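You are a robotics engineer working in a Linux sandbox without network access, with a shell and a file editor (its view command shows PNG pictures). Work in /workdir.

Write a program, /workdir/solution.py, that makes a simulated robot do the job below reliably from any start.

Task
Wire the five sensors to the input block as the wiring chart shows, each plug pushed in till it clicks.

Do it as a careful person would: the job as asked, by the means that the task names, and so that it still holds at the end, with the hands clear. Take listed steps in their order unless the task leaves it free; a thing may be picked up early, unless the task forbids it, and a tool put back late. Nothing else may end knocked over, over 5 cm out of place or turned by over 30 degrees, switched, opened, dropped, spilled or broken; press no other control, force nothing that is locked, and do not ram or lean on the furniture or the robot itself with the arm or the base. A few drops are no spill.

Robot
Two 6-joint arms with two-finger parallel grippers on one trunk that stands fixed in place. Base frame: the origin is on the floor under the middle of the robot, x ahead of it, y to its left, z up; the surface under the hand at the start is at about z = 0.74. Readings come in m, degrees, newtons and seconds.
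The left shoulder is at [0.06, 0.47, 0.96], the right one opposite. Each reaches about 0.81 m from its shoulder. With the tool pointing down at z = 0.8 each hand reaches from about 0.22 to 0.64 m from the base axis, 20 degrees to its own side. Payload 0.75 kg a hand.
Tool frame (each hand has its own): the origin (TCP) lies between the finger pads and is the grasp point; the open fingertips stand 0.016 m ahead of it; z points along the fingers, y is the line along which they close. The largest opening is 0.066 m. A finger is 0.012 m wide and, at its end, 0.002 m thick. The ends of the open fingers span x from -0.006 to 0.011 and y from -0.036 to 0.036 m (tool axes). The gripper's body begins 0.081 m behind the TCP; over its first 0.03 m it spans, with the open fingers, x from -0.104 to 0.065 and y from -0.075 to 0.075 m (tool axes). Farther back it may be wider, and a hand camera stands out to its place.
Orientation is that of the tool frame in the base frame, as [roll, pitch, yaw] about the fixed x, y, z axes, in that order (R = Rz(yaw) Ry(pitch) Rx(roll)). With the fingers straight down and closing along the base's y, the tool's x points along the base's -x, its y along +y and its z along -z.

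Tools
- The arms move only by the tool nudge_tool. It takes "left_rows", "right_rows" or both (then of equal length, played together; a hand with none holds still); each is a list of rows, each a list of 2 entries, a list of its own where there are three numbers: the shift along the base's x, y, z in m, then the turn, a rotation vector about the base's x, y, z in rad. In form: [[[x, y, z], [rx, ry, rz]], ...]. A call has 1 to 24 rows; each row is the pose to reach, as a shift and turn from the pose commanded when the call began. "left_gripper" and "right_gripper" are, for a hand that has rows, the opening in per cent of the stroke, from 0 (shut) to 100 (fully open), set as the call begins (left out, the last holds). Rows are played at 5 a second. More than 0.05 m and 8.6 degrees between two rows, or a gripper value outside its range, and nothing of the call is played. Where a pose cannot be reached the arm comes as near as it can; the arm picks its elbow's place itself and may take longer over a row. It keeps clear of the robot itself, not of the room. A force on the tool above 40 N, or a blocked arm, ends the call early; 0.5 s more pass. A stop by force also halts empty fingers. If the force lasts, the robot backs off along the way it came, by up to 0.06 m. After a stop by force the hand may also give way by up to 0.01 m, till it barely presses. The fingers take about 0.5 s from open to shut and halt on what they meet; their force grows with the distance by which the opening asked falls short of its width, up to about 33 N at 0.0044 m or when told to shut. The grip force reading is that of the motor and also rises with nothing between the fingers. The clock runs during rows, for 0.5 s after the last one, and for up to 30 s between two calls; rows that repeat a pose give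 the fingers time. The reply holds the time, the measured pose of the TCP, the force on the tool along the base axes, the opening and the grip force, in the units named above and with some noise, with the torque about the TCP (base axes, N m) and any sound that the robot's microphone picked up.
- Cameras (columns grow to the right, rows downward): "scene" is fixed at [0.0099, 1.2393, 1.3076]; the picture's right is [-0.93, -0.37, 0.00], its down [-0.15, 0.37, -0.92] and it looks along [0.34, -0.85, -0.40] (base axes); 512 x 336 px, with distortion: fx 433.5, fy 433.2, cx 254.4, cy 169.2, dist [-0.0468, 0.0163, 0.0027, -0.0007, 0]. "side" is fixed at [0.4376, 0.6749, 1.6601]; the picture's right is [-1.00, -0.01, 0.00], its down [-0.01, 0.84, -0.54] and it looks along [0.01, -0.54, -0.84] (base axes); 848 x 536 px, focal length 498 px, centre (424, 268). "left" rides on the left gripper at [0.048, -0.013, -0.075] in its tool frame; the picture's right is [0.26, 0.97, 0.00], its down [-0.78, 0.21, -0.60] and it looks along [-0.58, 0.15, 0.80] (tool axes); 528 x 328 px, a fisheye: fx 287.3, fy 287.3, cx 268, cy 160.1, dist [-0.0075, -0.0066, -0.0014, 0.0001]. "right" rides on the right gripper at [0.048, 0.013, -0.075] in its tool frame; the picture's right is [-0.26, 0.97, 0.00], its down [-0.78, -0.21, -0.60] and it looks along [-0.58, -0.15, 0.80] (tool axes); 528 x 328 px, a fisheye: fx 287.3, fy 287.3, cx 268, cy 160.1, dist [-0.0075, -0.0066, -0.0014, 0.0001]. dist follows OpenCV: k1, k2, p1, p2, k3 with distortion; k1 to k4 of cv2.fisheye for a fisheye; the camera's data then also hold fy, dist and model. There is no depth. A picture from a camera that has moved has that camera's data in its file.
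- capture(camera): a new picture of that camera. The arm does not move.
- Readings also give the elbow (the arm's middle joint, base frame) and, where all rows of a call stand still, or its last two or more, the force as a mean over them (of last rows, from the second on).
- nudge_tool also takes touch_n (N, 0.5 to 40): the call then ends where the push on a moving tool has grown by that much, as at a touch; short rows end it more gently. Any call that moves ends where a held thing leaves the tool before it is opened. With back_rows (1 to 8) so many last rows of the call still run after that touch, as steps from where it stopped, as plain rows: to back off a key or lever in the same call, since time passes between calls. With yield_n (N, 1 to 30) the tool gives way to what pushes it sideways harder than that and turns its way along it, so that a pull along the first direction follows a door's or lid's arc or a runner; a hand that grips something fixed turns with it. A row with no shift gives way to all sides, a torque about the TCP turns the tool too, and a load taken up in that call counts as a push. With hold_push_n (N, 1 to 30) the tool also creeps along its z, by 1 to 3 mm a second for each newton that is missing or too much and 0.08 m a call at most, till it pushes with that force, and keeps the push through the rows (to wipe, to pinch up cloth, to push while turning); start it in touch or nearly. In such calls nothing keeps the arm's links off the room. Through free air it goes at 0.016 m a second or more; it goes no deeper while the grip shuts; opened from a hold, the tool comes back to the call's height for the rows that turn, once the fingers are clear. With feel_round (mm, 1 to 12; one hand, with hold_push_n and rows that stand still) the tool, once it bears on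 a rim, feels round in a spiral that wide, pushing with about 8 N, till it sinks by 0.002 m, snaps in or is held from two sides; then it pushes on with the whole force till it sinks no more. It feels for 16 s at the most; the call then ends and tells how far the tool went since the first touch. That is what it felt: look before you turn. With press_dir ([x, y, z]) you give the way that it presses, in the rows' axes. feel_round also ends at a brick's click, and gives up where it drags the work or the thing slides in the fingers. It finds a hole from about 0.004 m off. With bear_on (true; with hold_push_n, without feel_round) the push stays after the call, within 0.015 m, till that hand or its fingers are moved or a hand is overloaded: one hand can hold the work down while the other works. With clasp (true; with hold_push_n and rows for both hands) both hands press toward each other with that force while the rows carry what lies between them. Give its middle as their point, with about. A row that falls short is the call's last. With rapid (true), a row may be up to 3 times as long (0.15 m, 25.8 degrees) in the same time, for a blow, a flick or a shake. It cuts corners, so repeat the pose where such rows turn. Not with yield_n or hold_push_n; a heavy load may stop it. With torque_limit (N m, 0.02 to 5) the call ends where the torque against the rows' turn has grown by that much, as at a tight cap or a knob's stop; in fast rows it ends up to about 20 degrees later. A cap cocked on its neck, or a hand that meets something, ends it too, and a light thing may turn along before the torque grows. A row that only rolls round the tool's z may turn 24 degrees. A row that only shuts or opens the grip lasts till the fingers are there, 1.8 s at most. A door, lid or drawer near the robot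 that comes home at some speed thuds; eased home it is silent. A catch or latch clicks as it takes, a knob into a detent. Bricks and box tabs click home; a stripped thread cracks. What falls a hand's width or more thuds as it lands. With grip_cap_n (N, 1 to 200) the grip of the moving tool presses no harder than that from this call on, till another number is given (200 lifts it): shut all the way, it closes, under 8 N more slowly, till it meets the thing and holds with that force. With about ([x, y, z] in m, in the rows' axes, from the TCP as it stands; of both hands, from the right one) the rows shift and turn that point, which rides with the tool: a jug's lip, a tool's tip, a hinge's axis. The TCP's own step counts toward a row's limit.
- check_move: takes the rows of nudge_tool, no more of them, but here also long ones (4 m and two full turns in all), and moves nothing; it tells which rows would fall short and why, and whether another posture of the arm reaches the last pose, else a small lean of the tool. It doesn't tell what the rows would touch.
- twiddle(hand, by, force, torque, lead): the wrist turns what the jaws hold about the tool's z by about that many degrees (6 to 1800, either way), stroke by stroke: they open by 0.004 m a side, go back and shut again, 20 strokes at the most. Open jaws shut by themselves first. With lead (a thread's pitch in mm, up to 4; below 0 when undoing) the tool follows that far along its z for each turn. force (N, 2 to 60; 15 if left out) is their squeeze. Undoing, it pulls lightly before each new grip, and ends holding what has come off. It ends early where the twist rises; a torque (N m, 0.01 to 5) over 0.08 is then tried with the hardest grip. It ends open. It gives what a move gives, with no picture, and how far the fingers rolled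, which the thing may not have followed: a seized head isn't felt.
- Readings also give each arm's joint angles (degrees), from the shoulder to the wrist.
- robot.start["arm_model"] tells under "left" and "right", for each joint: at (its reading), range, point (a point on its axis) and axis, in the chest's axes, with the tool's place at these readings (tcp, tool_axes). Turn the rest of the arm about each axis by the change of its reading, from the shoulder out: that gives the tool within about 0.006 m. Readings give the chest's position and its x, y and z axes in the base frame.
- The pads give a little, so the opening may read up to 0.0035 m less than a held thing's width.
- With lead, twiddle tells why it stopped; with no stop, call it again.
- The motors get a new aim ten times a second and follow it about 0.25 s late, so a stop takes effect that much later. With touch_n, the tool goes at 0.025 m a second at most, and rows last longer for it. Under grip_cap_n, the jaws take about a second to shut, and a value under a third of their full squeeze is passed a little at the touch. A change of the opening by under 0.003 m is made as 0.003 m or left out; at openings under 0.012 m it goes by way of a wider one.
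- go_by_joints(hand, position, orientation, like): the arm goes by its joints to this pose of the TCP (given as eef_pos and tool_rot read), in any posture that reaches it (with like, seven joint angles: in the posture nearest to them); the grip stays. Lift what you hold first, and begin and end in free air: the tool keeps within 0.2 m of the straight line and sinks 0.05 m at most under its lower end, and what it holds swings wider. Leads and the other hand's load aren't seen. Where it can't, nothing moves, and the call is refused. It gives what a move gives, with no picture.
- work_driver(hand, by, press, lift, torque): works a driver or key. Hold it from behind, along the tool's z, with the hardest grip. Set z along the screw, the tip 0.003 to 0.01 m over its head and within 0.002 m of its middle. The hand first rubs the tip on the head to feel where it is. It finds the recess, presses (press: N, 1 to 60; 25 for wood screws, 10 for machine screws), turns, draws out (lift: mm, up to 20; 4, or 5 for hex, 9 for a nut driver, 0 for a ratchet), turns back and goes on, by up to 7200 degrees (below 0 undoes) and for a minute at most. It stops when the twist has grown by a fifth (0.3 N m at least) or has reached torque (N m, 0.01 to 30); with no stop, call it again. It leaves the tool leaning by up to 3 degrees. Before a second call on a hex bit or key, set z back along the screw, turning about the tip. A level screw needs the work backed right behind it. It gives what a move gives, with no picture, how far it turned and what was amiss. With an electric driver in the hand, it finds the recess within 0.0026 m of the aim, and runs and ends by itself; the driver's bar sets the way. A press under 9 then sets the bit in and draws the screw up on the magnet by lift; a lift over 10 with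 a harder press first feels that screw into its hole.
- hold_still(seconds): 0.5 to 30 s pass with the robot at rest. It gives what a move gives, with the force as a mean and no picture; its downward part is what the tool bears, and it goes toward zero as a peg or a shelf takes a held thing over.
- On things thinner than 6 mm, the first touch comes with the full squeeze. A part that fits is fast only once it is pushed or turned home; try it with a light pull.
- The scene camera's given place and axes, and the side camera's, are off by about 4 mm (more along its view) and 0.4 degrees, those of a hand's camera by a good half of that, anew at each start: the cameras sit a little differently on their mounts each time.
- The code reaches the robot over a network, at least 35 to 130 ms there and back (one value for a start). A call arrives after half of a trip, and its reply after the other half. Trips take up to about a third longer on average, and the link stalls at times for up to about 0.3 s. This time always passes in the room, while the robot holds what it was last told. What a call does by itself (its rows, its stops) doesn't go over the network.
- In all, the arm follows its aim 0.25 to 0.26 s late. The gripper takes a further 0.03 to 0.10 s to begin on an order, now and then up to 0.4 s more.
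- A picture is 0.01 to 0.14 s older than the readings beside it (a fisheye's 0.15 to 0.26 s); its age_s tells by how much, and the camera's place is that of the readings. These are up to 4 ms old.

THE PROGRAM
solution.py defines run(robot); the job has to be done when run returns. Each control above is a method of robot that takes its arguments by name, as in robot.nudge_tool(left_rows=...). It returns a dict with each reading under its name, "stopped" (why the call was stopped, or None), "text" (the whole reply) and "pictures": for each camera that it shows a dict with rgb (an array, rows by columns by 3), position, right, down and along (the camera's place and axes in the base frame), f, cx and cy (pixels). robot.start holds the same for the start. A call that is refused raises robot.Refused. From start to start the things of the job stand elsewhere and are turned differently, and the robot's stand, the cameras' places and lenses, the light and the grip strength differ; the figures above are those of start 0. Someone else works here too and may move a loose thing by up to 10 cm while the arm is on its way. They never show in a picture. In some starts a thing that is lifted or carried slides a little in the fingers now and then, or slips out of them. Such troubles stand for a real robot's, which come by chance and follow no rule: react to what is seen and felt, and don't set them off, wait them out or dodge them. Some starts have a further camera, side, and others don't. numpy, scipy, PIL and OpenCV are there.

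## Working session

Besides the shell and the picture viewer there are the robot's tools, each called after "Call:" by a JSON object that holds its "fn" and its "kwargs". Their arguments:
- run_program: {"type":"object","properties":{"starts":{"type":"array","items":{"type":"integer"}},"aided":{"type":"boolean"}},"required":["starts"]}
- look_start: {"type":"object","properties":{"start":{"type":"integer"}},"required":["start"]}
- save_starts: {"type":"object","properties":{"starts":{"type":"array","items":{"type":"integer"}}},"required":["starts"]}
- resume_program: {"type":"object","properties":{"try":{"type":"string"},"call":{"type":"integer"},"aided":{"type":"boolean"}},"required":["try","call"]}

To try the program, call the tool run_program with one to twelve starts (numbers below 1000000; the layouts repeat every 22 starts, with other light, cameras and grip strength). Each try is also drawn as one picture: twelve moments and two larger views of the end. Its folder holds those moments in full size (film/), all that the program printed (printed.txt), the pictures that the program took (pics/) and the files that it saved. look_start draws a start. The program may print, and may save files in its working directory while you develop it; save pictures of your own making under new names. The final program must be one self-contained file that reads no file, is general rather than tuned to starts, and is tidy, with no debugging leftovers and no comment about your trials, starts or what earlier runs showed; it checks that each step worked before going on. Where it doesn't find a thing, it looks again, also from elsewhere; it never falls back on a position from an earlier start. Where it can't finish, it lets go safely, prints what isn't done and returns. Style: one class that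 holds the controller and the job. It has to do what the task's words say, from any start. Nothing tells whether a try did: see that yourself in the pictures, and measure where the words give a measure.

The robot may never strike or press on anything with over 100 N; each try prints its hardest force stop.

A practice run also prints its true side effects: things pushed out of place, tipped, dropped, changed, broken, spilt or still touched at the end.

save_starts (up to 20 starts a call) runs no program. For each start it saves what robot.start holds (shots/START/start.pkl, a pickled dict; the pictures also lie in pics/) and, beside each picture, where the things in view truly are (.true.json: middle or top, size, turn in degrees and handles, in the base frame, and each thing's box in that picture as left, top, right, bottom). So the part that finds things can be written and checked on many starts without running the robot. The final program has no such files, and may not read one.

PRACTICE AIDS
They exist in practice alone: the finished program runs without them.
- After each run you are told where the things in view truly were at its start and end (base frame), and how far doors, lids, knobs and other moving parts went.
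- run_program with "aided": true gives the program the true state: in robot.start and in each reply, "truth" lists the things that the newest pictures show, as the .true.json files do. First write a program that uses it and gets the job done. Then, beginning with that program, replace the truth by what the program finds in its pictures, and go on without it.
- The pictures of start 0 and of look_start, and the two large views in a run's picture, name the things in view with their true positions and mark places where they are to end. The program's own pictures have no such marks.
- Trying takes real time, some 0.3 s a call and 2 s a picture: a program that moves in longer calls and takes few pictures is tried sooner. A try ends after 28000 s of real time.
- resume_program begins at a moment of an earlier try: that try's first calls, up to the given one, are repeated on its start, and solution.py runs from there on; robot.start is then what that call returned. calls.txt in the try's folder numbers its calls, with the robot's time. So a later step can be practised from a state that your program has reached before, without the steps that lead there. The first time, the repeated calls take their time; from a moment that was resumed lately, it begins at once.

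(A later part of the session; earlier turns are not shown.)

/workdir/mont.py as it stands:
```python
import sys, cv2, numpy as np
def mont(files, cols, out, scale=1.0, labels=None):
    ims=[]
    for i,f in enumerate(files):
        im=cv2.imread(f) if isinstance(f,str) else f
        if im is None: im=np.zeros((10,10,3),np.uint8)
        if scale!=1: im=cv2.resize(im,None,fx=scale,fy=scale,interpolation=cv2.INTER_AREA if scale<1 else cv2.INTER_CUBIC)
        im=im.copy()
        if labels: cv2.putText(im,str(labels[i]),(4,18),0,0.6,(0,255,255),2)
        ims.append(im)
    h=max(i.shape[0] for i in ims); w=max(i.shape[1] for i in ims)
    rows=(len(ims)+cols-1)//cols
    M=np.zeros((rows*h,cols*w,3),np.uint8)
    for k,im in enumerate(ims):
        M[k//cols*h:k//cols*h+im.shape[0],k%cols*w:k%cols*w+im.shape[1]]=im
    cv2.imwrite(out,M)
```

```bash
cd /workdir; ls -R runs/003_start0 | head -70; head -c 5000 runs/003_start0/printed.txt; cat runs/003_start0/calls.txt | cut -c1-200; grep CALL runs/003_start0/printed.txt
```

```text
runs/003_start0:
calls.txt
film
film.png
pics
printed.txt
solution.py

runs/003_start0/film:
00_0s.png
01_0s.png
02_0s.png
03_6s.png
04_6s.png
05_6s.png
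06_6s.png
07_6s.png
08_6s.png
09_10s.png
10_10s.png
11_10s.png

runs/003_start0/pics:
000_left.json
000_left.png
000_right.json
000_right.png
000_scene.json
000_scene.png
000_side.json
000_side.png
002_left.json
002_left.png
003_right.json
003_right.png
005_left.json
005_left.png
006_right.json
006_right.png
008_left.json
008_left.png
009_right.json
009_right.png
012_left.json
012_left.png
013_right.json
013_right.png
015_left.json
015_left.png
016_right.json
016_right.png
018_left.json
018_left.png
019_right.json
019_right.png
/workdir/runs/003_start0 ['.link', 'solution.py', 'printed.txt', 'pics'] True ['Refused', '_answer', '_n', 'start']
dict_keys(['stopped', 'text', 'time', 'left_eef_pos', 'left_tool_rot', 'left_ft_force', 'left_moment', 'left_finger_gap', 'left_grip_force', 'left_joint angles', 'left_elbow', 'right_eef_pos', 'right_tool_rot', 'right_ft_force', 'right_moment', 'right_finger_gap', 'right_grip_force', 'right_joint angles', 'right_elbow', 'chest position', 'chest axes', 'truth', 'pictures', 'arm_model'])
CALL 0.7963135242462158 [] {'left': array([0.36, 0.3 , 0.95]), 'right': array([ 0.36, -0.15,  0.95])}
time: 1.6
left_eef_pos: [0.3598, 0.2981, 0.9494]
left_tool_rot: [-180.0, -0.4, 180.0]
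left_ft_force: [5.6, -2.4, 0.3]
left_moment: [0.13, 0.1, -0.03]
left_finger_gap: 0.066
left_grip_force: 0.0
left_joint angles: [29.7, 1.5, 0.0, 109.9, 0.2, 69.0, 29.7]
left_elbow: [0.1179, 0.4371, 1.258]
right_eef_pos: [0.3622, -0.15, 0.9464]
right_tool_rot: [-179.4, -0.6, 179.9]
right_ft_force: [6.9, 7.1, 0.5]
right_moment: [-0.19, 0.16, -0.03]
right_finger_gap: 0.066
right_grip_force: 0.1
right_joint angles: [46.7, 18.9, 0.0, 86.2, 0.0, 75.7, 46.7]
right_elbow: [0.1661, -0.358, 1.224]
left joints allow a turn about the tool's z of: [200.0, -140.0]
right joints allow a turn about the tool's z of: [120.0, -220.0]
chest position: [-0.0001, -0.0, 0.9599]
chest axes: [[1.0, 0.0, 0.0], [0.0, 1.0, 0.0], [0.0, 0.0, 1.0]]
dict_keys(['stopped', 'text', 'time', 'left_eef_pos', 'left_tool_rot', 'left_ft_force', 'left_moment', 'left_finger_gap', 'left_grip_force', 'left_joint angles', 'left_elbow', 'right_eef_pos', 'right_tool_rot', 'right_ft_force', 'right_moment', 'right_finger_gap', 'right_grip_force', 'right_joint angles', 'right_elbow', "left joints allow a turn about the tool's z of", "right joints allow a turn about the tool's z of", 'chest position', 'chest axes', 'truth', 'pictures'])
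[{'name': 'sensor lead', 'centre': [0.353, 0.096, 0.744], 'corners': [[0.341, -0.216, 0.746], [0.341, -0.216, 0.746], [0.392, 0.404, 0.746], [0.392, 0.404, 0.746]], 'top_z': 0.747}, {'name': 'sensor plug', 'centre': [0.396, 0.426, 0.746], 'size': [0.014, 0.014, 0.05], 'yaw': 170.0, 'tilt': 90, 'foot_top_z': [0.737, 0.756]}, {'name': 'sensor plug', 'centre': [0.34, -0.238, 0.746], 'size': [0.014, 0.014, 0.05], 'yaw': -2.0, 'tilt': 90, 'foot_top_z': [0.737, 0.756]}, {'name': 'sensor lead', 'centre': [0.368, 0.173, 0.743], 'corners': [[0.341, 0.475, 0.747], [0.385, -0.135, 0.747], [0.385, -0.135, 0.747], [0.341, 0.475, 0.747]], 'top_z': 0.747}, {'name': 'sensor plug', 'centre': [0.346, 0.498, 0.747], 'size': [0.014, 0.014, 0.05], 'yaw': -11.0, 'tilt': 90, 'foot_top_z': [0.74, 0.754]}, {'name': 'sensor plug', 'centre': [0.387, -0.158, 0.747], 'size': [0.014, 0.014, 0.05], 'yaw': -176.0, 'tilt': 90, 'foot_top_z': [0.74, 0.754]}, {'name': 'sensor lead', 'centre': [0.484, 0.014, 0.743], 'corners': [[0.432, -0.293, 0.747], [0.432, -0.293, 0.747], [0.523, 0.324, 0.747], [0.523, 0.324, 0.747]], 'top_z': 0.747}, {'name': 'sensor plug', 'centre': [0.526, 0.346, 0.747], 'size': [0.014, 0.014, 0.05], 'yaw': 175.0, 'tilt': 90, 'foot_top_z': [0.74, 0.754]}, {'name': 'sensor plug', 'centre': [0.429, -0.316, 0.747], 'size': [0.014, 0.014, 0.05], 'yaw': 172.0, 'tilt': 90, 'foot_top_z': [0.74, 0.754]}, {'name': 'sensor lead', 'centre': [0.405, 0.098, 0.743], 'corners': [[0.411, 0.41, 0.747], [0.399, -0.214, 0.747], [0.399, -0.214, 0.747], [0.411, 0.41, 0.747]], 'top_z': 0.747}, {'name': 'sensor plug', 'centre': [0.411, 0.432, 0.747], 'size': [0.014, 0.014, 0.05], 'yaw': 178.0, 'tilt': 90, 'foot_top_z': [0.739, 0.755]}, {'name': 'sensor plug', 'centre': [0.399, -0.237, 0.747], 'size': [0.014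, 0.014, 0.05], 'yaw': -3.0, 'tilt': 90, 'foot_top_z': [0.74, 0.754]}, {'name': 'sensor lead', 'centre': [0.453, 0.078, 0.744], 'corners': [[0.449, 0.389, 0.746], [0.498, -0.222, 0.747], [0.498, -0.222, 0.747], [0.449, 0.389, 0.746]], 'top_z': 0.747}, {'name': 'sensor plug', 'centre': [0.449, 0.412, 0.746], 'size': [0.014, 0.014, 0.05], 'yaw': 2.0, 'tilt': 90, 'foot_top_z': [0.737, 0.756]}, {'name': 'sensor plug', 'centre': [0.51, -0.242, 0.747], 'size': [0.014, 0.014, 0.05], 'yaw': -145.0, 'tilt': 89, 'foot_top_z': [0.737, 0.756]}]
0.949052095413208 dict_keys(['stopped', 'text', 'taken', 'truth', 'pictures']) taken
CALL 0.756920337677002 [] {'left': array([0.45, 0.33, 0.86]), 'right': array([ 0.45, -0.12,  0.86])}
time: 3.4
left_eef_pos: [0.4454, 0.3324, 0.8625]
left_tool_rot: [-179.7, -0.3, -179.9]
left_ft_force: [-5.8, 1.6, 1.9]
left_moment: [0.14, 0.12, 0.01]
left_finger_gap: 0.066
left_grip_force: 0.1
left_joint angles: [19.5, 19.6, 0.0, 102.8, 0.4, 57.9, 19.3]
left_elbow: [0.2081, 0.418, 1.223]
right_eef_pos: [0.4457, -0.1249, 0.8631]
right_tool_rot: [-179.8, -0.2, 179.9]
right_ft_force: [-7.2, -5.6, 0.7]
right_moment: [-0.12, 0.06, 0.0]
right_finger_gap: 0.066
right_grip_force: 0.0
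right_joint angles: [41.8, 38.6, 0.0, 69.7, 0.0, 72.0, 41.8]
right_elbow: [0.2339, -0.314, 1.1571 1.6 s nudge_tool
2 1.7 s capture
3 1.8 s capture
4 3.4 s nudge_tool
5 3.5 s capture
6 3.5 s capture
7 4.8 s nudge_tool
8 4.9 s capture
9 5.0 s capture
10 5.9 s nudge_tool
11 6.0 s capture
12 6.1 s capture
13 7.9 s nudge_tool
14 8.0 s capture
15 8.1 s capture
16 10.1 s nudge_tool
17 10.2 s capture
18 10.3 s capture
CALL 0.7963135242462158 [] {'left': array([0.36, 0.3 , 0.95]), 'right': array([ 0.36, -0.15,  0.95])}
CALL 0.756920337677002 [] {'left': array([0.45, 0.33, 0.86]), 'right': array([ 0.45, -0.12,  0.86])}
CALL 0.5562541484832764 [] {'left': array([0.5 , 0.33, 0.81]), 'right': array([ 0.5 , -0.12,  0.81])}
CALL 0.485973596572876 [] {'left': array([0.53, 0.33, 0.79]), 'right': array([ 0.53, -0.12,  0.79])}
CALL 0.8579952716827393 [] {'left': array([0.449, 0.4  , 0.8  ]), 'right': array([ 0.399, -0.23 ,  0.8  ])}
CALL 0.9360439777374268 [] {'left': array([0.36, 0.3 , 0.95]), 'right': array([ 0.36, -0.15,  0.95])}
```

View /workdir/runs/003_start0/film.png

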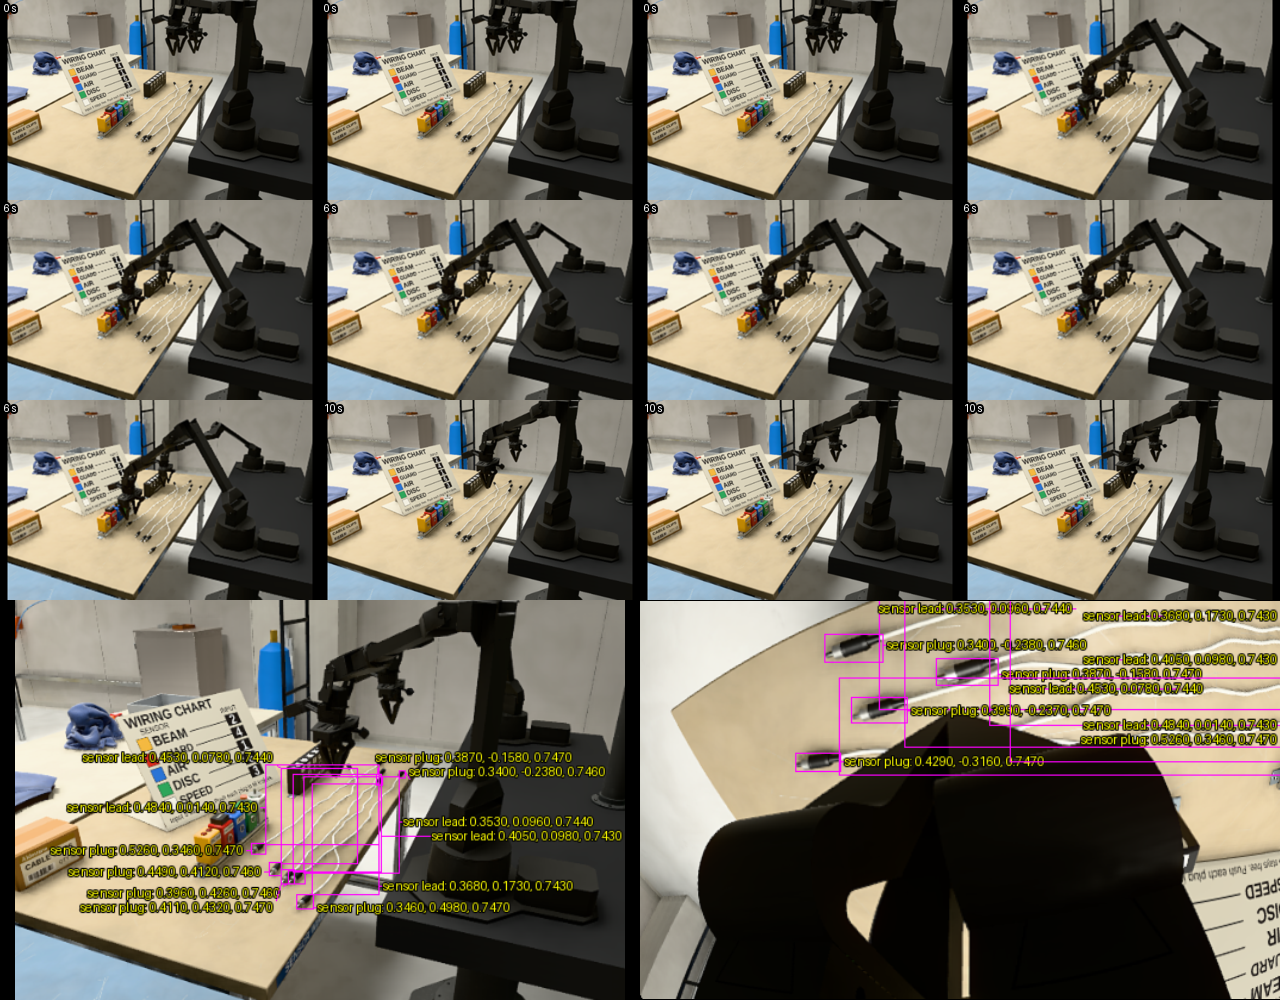

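```bash
cd /workdir; python3 -c "
from mont import *
import glob
fs=sorted(glob.glob('runs/003_start0/pics/*.png'))[4:]
mont([cv2.imread(f)[::-1,::-1] for f in fs[:8]],2,'v/a.png',1.7,[f[-14:] for f in fs])
mont([cv2.imread(f)[::-1,::-1] for f in fs[8:]],2,'v/b.png',1.7,[f[-14:] for f in fs[8:]])
"
```

```text
(no output)
```

View /workdir/v/a.png

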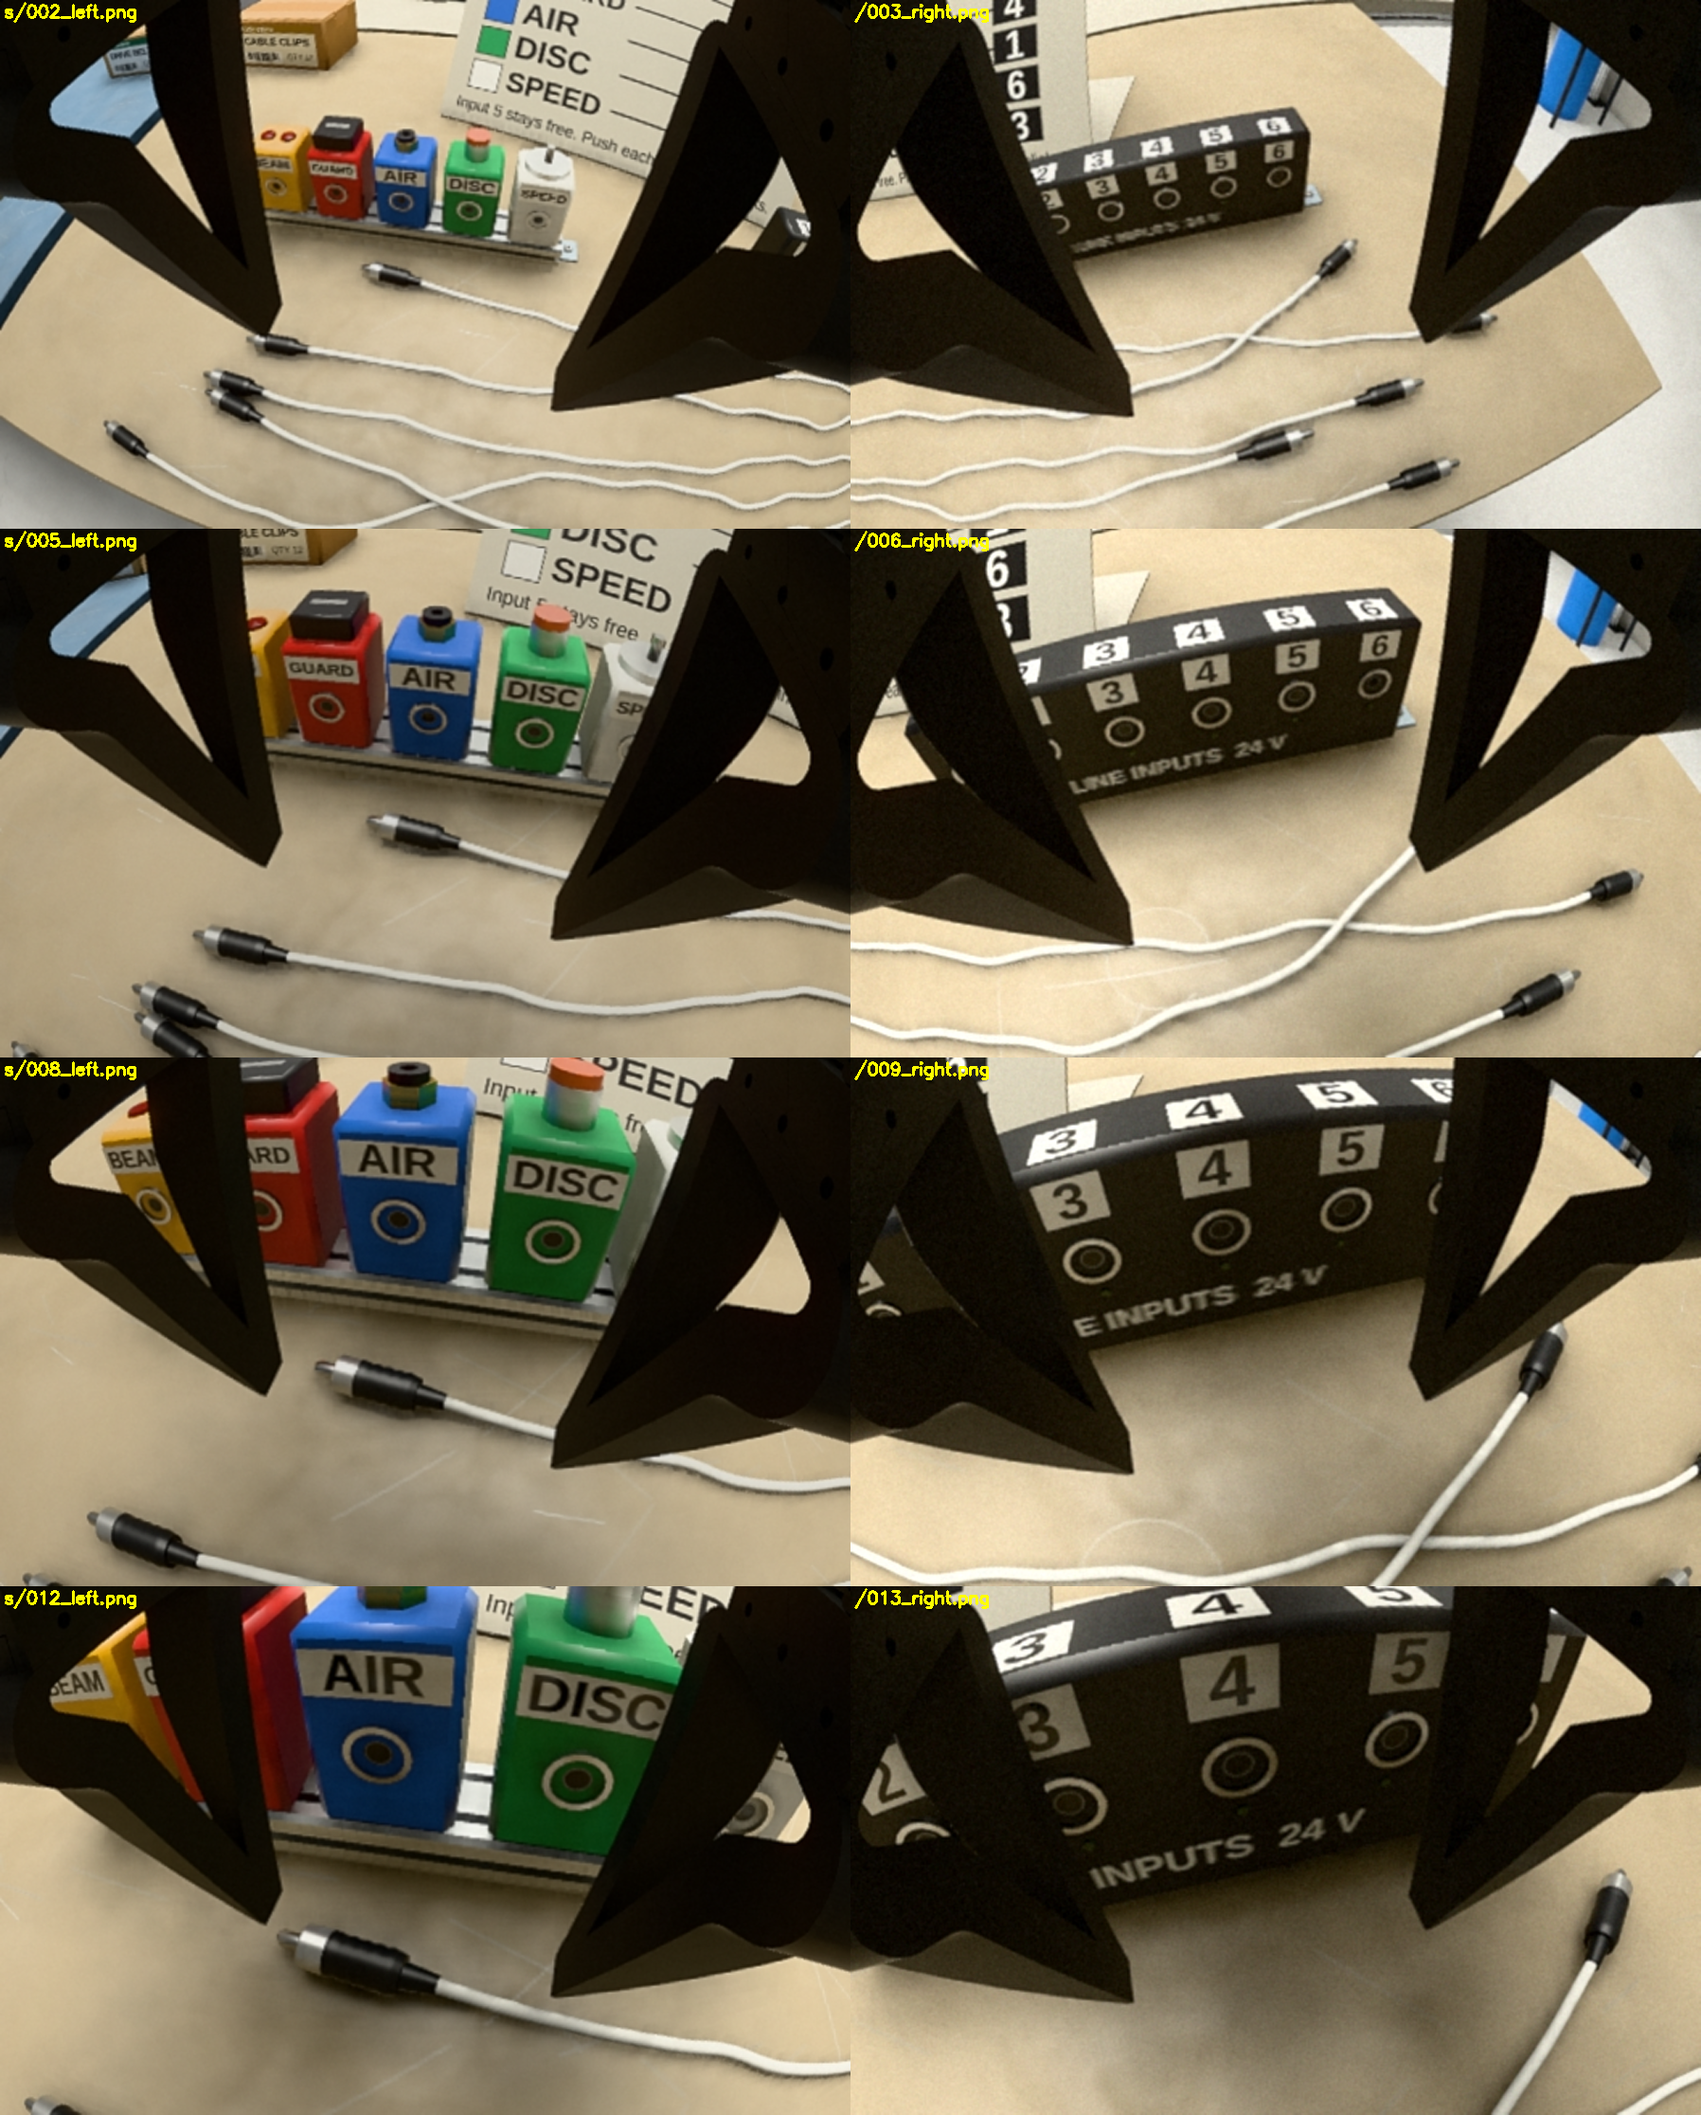

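View /workdir/v/b.png

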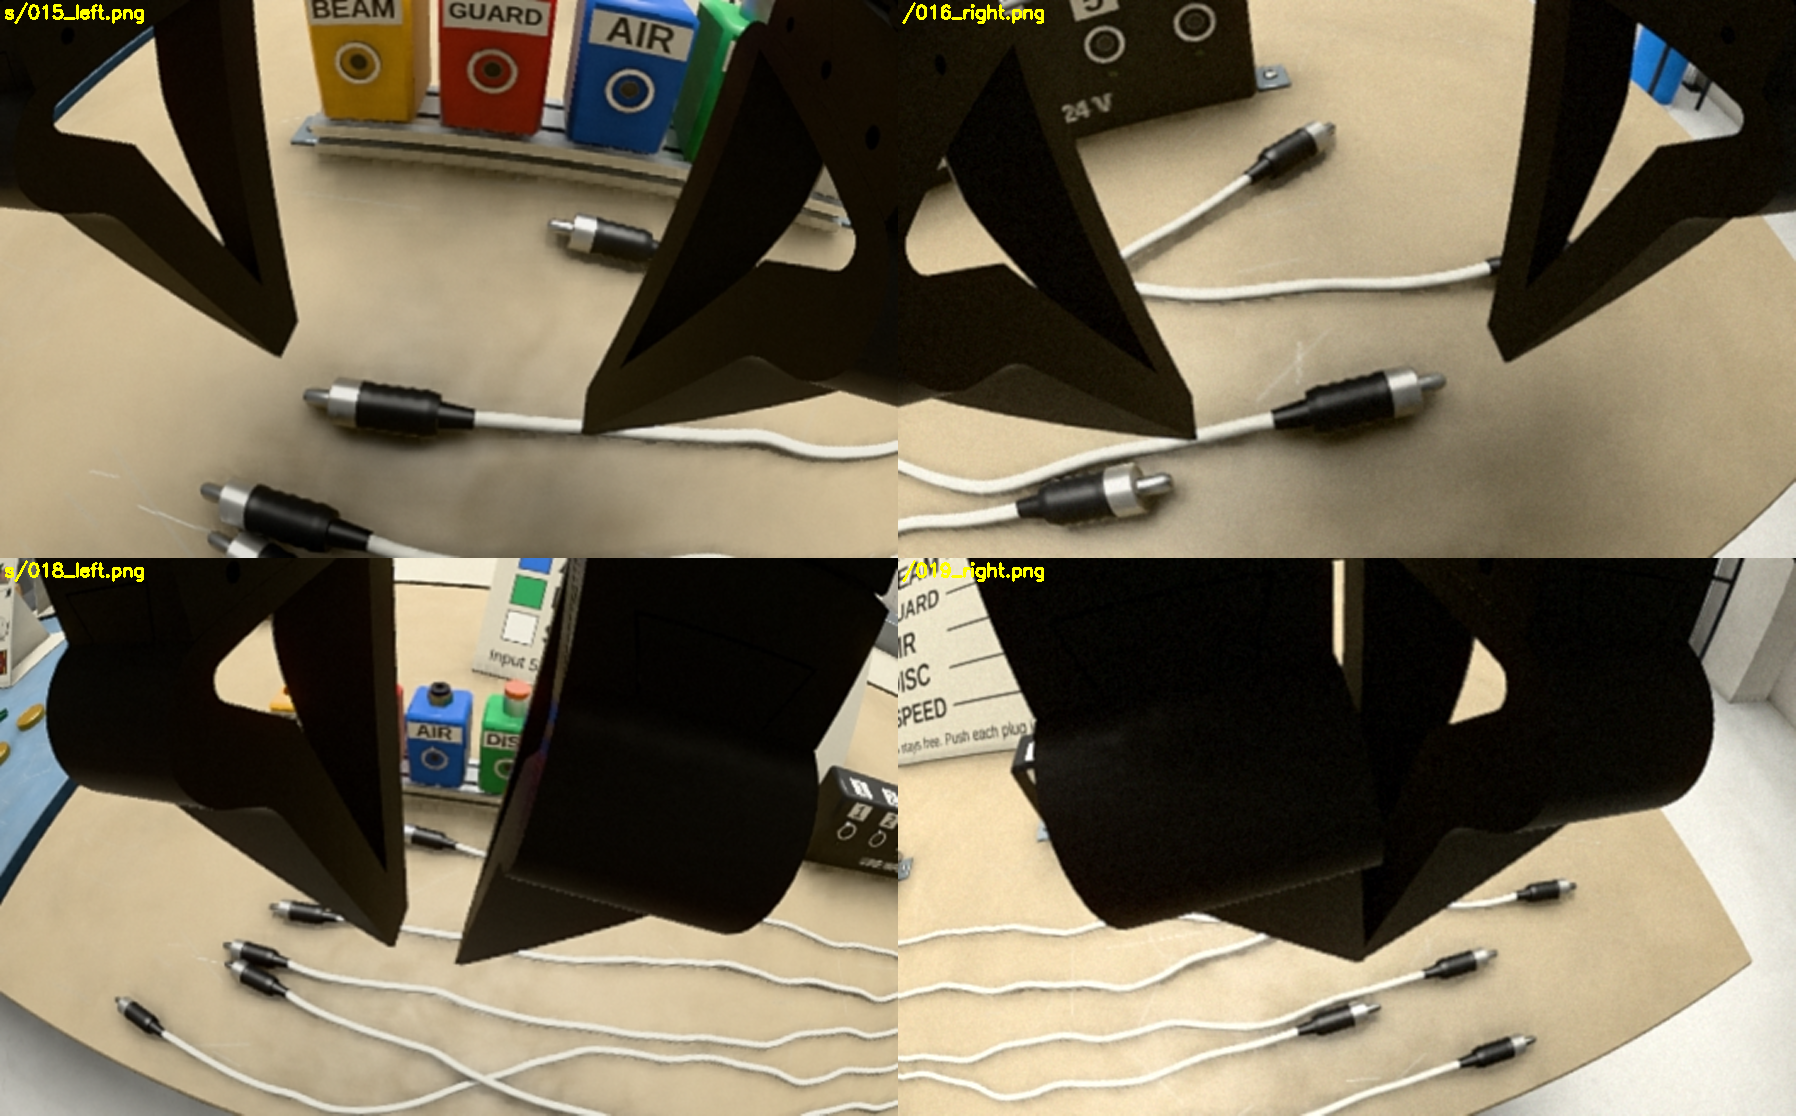

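```bash
cd /workdir; mkdir -p dev; cat > dev/rig.py <<'E'
import numpy as np, time, pickle, os
from scipy.spatial.transform import Rotation as Rot
A=np.array
DOWN=Rot.from_euler('xyz',[180,0,180],degrees=True)
def ori(yaw=0,tilt=0,roll=0):
    "yaw of forward dir, tilt>0: fingers point forward, roll about forward axis (deg)"
    return Rot.from_euler('z',yaw,degrees=True)*Rot.from_euler('x',roll,degrees=True)*Rot.from_euler('y',-tilt,degrees=True)*DOWN
class Rig:
    def __init__(s,robot):
        s.robot=robot; s.r=robot.start; s.log=[]; s.moves=[]
        s.cmd={h:[A(s.r[h+'_eef_pos']),Rot.from_euler('xyz',s.r[h+'_tool_rot'],degrees=True)] for h in ('left','right')}
        s.model=robot.start.get('arm_model')
    def go(s,t,step=0.04,hold=1,verbose=False,**kw):
        n=1
        for h,(p,R) in t.items():
            n=max(n,int(np.ceil(np.linalg.norm(A(p)-s.cmd[h][0])/step)),int(np.ceil((R*s.cmd[h][1].inv()).magnitude()/0.14)))
        if n+hold>24:
            mid={h:((A(p)+s.cmd[h][0])/2,Rot.from_rotvec((R*s.cmd[h][1].inv()).as_rotvec()/2)*s.cmd[h][1]) for h,(p,R) in t.items()}
            s.go(mid,step,0,verbose,**kw); return s.go(t,step,hold,verbose,**kw)
        a={}
        for h,(p,R) in t.items():
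            d=A(p)-s.cmd[h][0]; w=(R*s.cmd[h][1].inv()).as_rotvec()
            rows=[[list(d*k/n),list(w*k/n)] for k in range(1,n+1)]
            a[h+'_rows']=rows+[rows[-1]]*hold
            s.cmd[h]=[A(p),R]
        s.r=r=s.robot.nudge_tool(**a,**kw)
        s.moves.append(dict(cmd={h:(c[0].copy(),c[1].as_matrix()) for h,c in s.cmd.items()},r={k:v for k,v in r.items() if k not in('pictures',)}))
        if verbose or r['stopped']: print('GO',kw,r['stopped']); print(r['text'])
        return r
    def cap(s,c,tag=''):
        r=s.robot.capture(camera=c); p=r['pictures'][c]
        s.log.append(dict(cam=c,tag=tag,pic=p,truth=r.get('truth'),r={k:v for k,v in s.r.items() if k not in('pictures','text','truth')}))
        return p
    def save(s):
        pickle.dump(dict(log=s.log,moves=s.moves,model=s.model,truth=s.robot.start.get('truth')),open('log.pkl','wb'))
E
cat > solution.py <<'E'
import sys; sys.path.insert(0,'/workdir/dev')
from rig import *
def run(robot):
    g=Rig(robot)
    rng=np.random.default_rng(1)
    P=[]
    for x,z,t in [(0.33,1.0,0),(0.36,0.9,0),(0.42,0.86,10),(0.40,0.80,25),(0.46,0.80,20),(0.36,0.82,40)]:
        for dy,yaw in [(0,0),(0.08,-20),(-0.08,20)]:
            P.append((x,dy,z,yaw,t))
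    for x,dy,z,yaw,t in P:
        g.go({'left':([x,0.33+dy,z],ori(yaw,t)),'right':([x,-0.10+dy,z],ori(yaw,t))},hold=3)
        g.cap('left'); g.cap('right')
    # plugs seen in the grasp orientation
    for x,z,yaw,t in [(0.42,0.90,45,0),(0.42,0.90,90,0),(0.42,0.82,90,0),(0.38,0.82,90,20),(0.45,0.80,90,20),(0.42,0.95,90,-15),(0.42,0.95,0,-20)]:
        g.go({'left':([x,0.40,z],ori(yaw,t)),'right':([x,-0.22,z],ori(-yaw,t))},hold=3)
        g.cap('left'); g.cap('right')
    g.save()
E
```

```text
(no output)
```

Call:
{"fn": "run_program", "kwargs": {"starts": [0,2,3], "aided": true}}

```text
start 0: the program ran to its end; ended at 54 s after 75 calls; force stops 0; side effects: none; picture: runs/004_start0/film.png
truly, at the start (base frame, m): sensor lead middle [0.353, 0.096, 0.744]; sensor plug middle [0.396, 0.426, 0.746], turned 170.0 degrees; sensor plug middle [0.34, -0.238, 0.746], turned -2.0 degrees; sensor lead middle [0.368, 0.173, 0.743]; sensor plug middle [0.346, 0.498, 0.747], turned -11.0 degrees; sensor plug middle [0.387, -0.158, 0.747], turned -176.0 degrees; sensor lead middle [0.484, 0.014, 0.743]; sensor plug middle [0.526, 0.346, 0.747], turned 175.0 degrees; sensor plug middle [0.429, -0.316, 0.747], turned 172.0 degrees; sensor lead middle [0.405, 0.098, 0.743]; sensor plug middle [0.411, 0.432, 0.747], turned 178.0 degrees; sensor plug middle [0.399, -0.237, 0.747], turned -3.0 degrees; sensor lead middle [0.453, 0.078, 0.744]; sensor plug middle [0.449, 0.412, 0.746], turned 2.0 degrees; sensor plug middle [0.51, -0.242, 0.747], turned -145.0 degrees
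truly, at the end (base frame, m): sensor lead middle [0.353, 0.096, 0.744]; sensor plug middle [0.396, 0.426, 0.746], turned 170.0 degrees; sensor plug middle [0.34, -0.238, 0.746], turned -2.0 degrees; sensor lead middle [0.368, 0.173, 0.743]; sensor plug middle [0.346, 0.498, 0.747], turned -11.0 degrees; sensor plug middle [0.387, -0.158, 0.747], turned -176.0 degrees; sensor lead middle [0.484, 0.014, 0.743]; sensor plug middle [0.526, 0.346, 0.747], turned 175.0 degrees; sensor plug middle [0.429, -0.316, 0.747], turned 172.0 degrees; sensor lead middle [0.405, 0.098, 0.743]; sensor plug middle [0.411, 0.432, 0.747], turned 178.0 degrees; sensor plug middle [0.399, -0.237, 0.747], turned -3.0 degrees; sensor lead middle [0.453, 0.078, 0.744]; sensor plug middle [0.449, 0.412, 0.746], turned 2.0 degrees; sensor plug middle [0.51, -0.242, 0.747], turned -145.0 degrees; wiring chart middle [0.811, 0.119, 0.873], turned -105.0 degrees

start 2: the program ran to its end; ended at 59 s after 75 calls; force stops 0; side effects: none; picture: runs/004_start2/film.png
truly, at the start (base frame, m): sensor lead middle [0.313, 0.132, 0.743]; sensor plug middle [0.298, 0.466, 0.747], turned 1.0 degrees; sensor plug middle [0.352, -0.198, 0.747], turned -162.0 degrees; sensor lead middle [0.345, 0.188, 0.743]; sensor plug middle [0.334, 0.522, 0.747], turned -177.0 degrees; sensor plug middle [0.357, -0.147, 0.747], turned -178.0 degrees; sensor lead middle [0.287, -0.01, 0.743]; sensor plug middle [0.278, 0.324, 0.746], turned -3.0 degrees; sensor plug middle [0.294, -0.344, 0.746], turned -179.0 degrees; sensor lead middle [0.391, 0.132, 0.743]; sensor plug middle [0.377, 0.466, 0.747], turned 2.0 degrees; sensor plug middle [0.404, -0.203, 0.747], turned -177.0 degrees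; sensor lead middle [0.377, -0.001, 0.743]; sensor plug middle [0.358, 0.333, 0.747], turned -176.0 degrees; sensor plug middle [0.397, -0.336, 0.747], turned -176.0 degrees; wiring chart middle [0.728, 0.125, 0.873], turned -78.0 degrees
truly, at the end (base frame, m): sensor lead middle [0.313, 0.132, 0.743]; sensor plug middle [0.298, 0.466, 0.747], turned 1.0 degrees; sensor plug middle [0.352, -0.198, 0.747], turned -162.0 degrees; sensor lead middle [0.345, 0.188, 0.743]; sensor plug middle [0.334, 0.522, 0.747], turned -177.0 degrees; sensor plug middle [0.357, -0.147, 0.747], turned -178.0 degrees; sensor lead middle [0.287, -0.01, 0.743]; sensor plug middle [0.278, 0.324, 0.746], turned -3.0 degrees; sensor plug middle [0.294, -0.344, 0.746], turned -179.0 degrees; sensor lead middle [0.391, 0.132, 0.743]; sensor plug middle [0.377, 0.466, 0.747], turned 2.0 degrees; sensor plug middle [0.404, -0.203, 0.747], turned -177.0 degrees; sensor lead middle [0.377, -0.001, 0.743]; sensor plug middle [0.358, 0.333, 0.747], turned -176.0 degrees; sensor plug middle [0.397, -0.336, 0.747], turned -176.0 degrees; wiring chart middle [0.728, 0.125, 0.873], turned -78.0 degrees

start 3: the program ran to its end; ended at 58 s after 75 calls; force stops 0; side effects: none; picture: runs/004_start3/film.png
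truly, at the start (base frame, m): sensor lead middle [0.348, -0.031, 0.743]; sensor plug middle [0.339, 0.303, 0.747], turned 1.0 degrees; sensor plug middle [0.357, -0.366, 0.747], turned -177.0 degrees; sensor lead middle [0.386, 0.053, 0.743]; sensor plug middle [0.394, 0.387, 0.746], turned -178.0 degrees; sensor plug middle [0.386, -0.28, 0.746], turned 5.0 degrees; sensor lead middle [0.374, -0.032, 0.743]; sensor plug middle [0.374, 0.3, 0.747], turned -177.0 degrees; sensor plug middle [0.412, -0.361, 0.747], turned -175.0 degrees; sensor lead middle [0.463, -0.071, 0.743]; sensor plug middle [0.476, 0.264, 0.747], turned -3.0 degrees; sensor plug middle [0.449, -0.405, 0.747], turned 178.0 degrees; sensor lead middle [0.508, -0.01, 0.743]; sensor plug middle [0.532, 0.324, 0.747], turned 177.0 degrees; sensor plug middle [0.485, -0.344, 0.747], turned 176.0 degrees
truly, at the end (base frame, m): sensor lead middle [0.348, -0.031, 0.743]; sensor plug middle [0.339, 0.303, 0.747], turned 1.0 degrees; sensor plug middle [0.357, -0.366, 0.747], turned -177.0 degrees; sensor lead middle [0.386, 0.053, 0.743]; sensor plug middle [0.394, 0.387, 0.746], turned -178.0 degrees; sensor plug middle [0.386, -0.28, 0.746], turned 5.0 degrees; sensor lead middle [0.374, -0.032, 0.743]; sensor plug middle [0.374, 0.3, 0.747], turned -177.0 degrees; sensor plug middle [0.412, -0.361, 0.747], turned -175.0 degrees; sensor lead middle [0.463, -0.071, 0.743]; sensor plug middle [0.476, 0.264, 0.747], turned -3.0 degrees; sensor plug middle [0.449, -0.405, 0.747], turned 178.0 degrees; sensor lead middle [0.508, -0.01, 0.743]; sensor plug middle [0.532, 0.324, 0.747], turned 177.0 degrees; sensor plug middle [0.485, -0.344, 0.747], turned 176.0 degrees; wiring chart middle [0.759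, -0.061, 0.873], turned -83.0 degrees
```

```bash
cd /workdir; cat > dev/cam.py <<'E'
import numpy as np, cv2
class Cam:
    def __init__(s,p):
        s.rgb=p.get('rgb'); s.f=p['f']; s.cx=p['cx']; s.cy=p['cy']; s.k=np.array(p.get('dist',[0,0,0,0,0]),float); s.model=p.get('model','pin')
        R=np.array([p['right'],p['down'],p['along']],float).T
        u,_,vt=np.linalg.svd(R); s.R=u@vt; s.t=np.array(p['position'],float)
    def projc(s,q):
        q=np.asarray(q,float)
        if s.model=='fisheye':
            r=np.hypot(q[...,0],q[...,1])+1e-12; th=np.arctan2(r,q[...,2]); t2=th*th
            d=th*(1+t2*(s.k[0]+t2*(s.k[1]+t2*(s.k[2]+t2*s.k[3]))))
            return np.stack([s.cx+s.f*d*q[...,0]/r,s.cy+s.f*d*q[...,1]/r],-1)
        x=q[...,0]/q[...,2];y=q[...,1]/q[...,2]; r2=x*x+y*y; k=s.k
        g=1+r2*(k[0]+r2*(k[1]+r2*k[4]))
        return np.stack([s.cx+s.f*(x*g+2*k[2]*x*y+k[3]*(r2+2*x*x)),s.cy+s.f*(y*g+k[2]*(r2+2*y*y)+2*k[3]*x*y)],-1)
    def proj(s,P): return s.projc((np.asarray(P,float)-s.t)@s.R)
    def rayc(s,uv):
        uv=np.asarray(uv,float); x=(uv[...,0]-s.cx)/s.f; y=(uv[...,1]-s.cy)/s.f
        d=np.hypot(x,y)+1e-12; th=d.copy()
        for _ in range(6):
            t2=th*th; th=d/(1+t2*(s.k[0]+t2*(s.k[1]+t2*(s.k[2]+t2*s.k[3]))))
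        return np.stack([np.sin(th)*x/d,np.sin(th)*y/d,np.cos(th)],-1)
    def ray(s,uv): return s.rayc(uv)@s.R.T
    def warp(s,P):
        uv=s.proj(P).astype(np.float32); return cv2.remap(s.rgb,uv[...,0],uv[...,1],cv2.INTER_CUBIC)
E
python3 - <<'E'
import sys; sys.path.insert(0,'dev')
import pickle, cv2, numpy as np
from mont import mont
from cam import Cam
D=pickle.load(open('runs/004_start0/log.pkl','rb'))
ims=[]
for e in D['log'][::2][::3]+D['log'][1::2][::3]:
    c=Cam(e['pic']); im=c.rgb[...,::-1].copy()
    for t in D['truth']:
        if t['name']=='sensor plug':
            u=c.proj(t['centre']); cv2.circle(im,tuple(np.round(u).astype(int).tolist()),3,(0,0,255),-1)
    ims.append(im[::-1,::-1])
mont(ims,3,'v/a.png',1.0,list(range(99)))
print([t for t in D['log'][-1]['truth'] if 'chart' in t['name']])
E
```

```text
[{'name': 'wiring chart', 'centre': [0.811, 0.119, 0.873], 'size': [0.42, 0.193, 0.265], 'yaw': -105.0, 'tilt': 0, 'foot_top_z': [0.74, 1.005]}]
```

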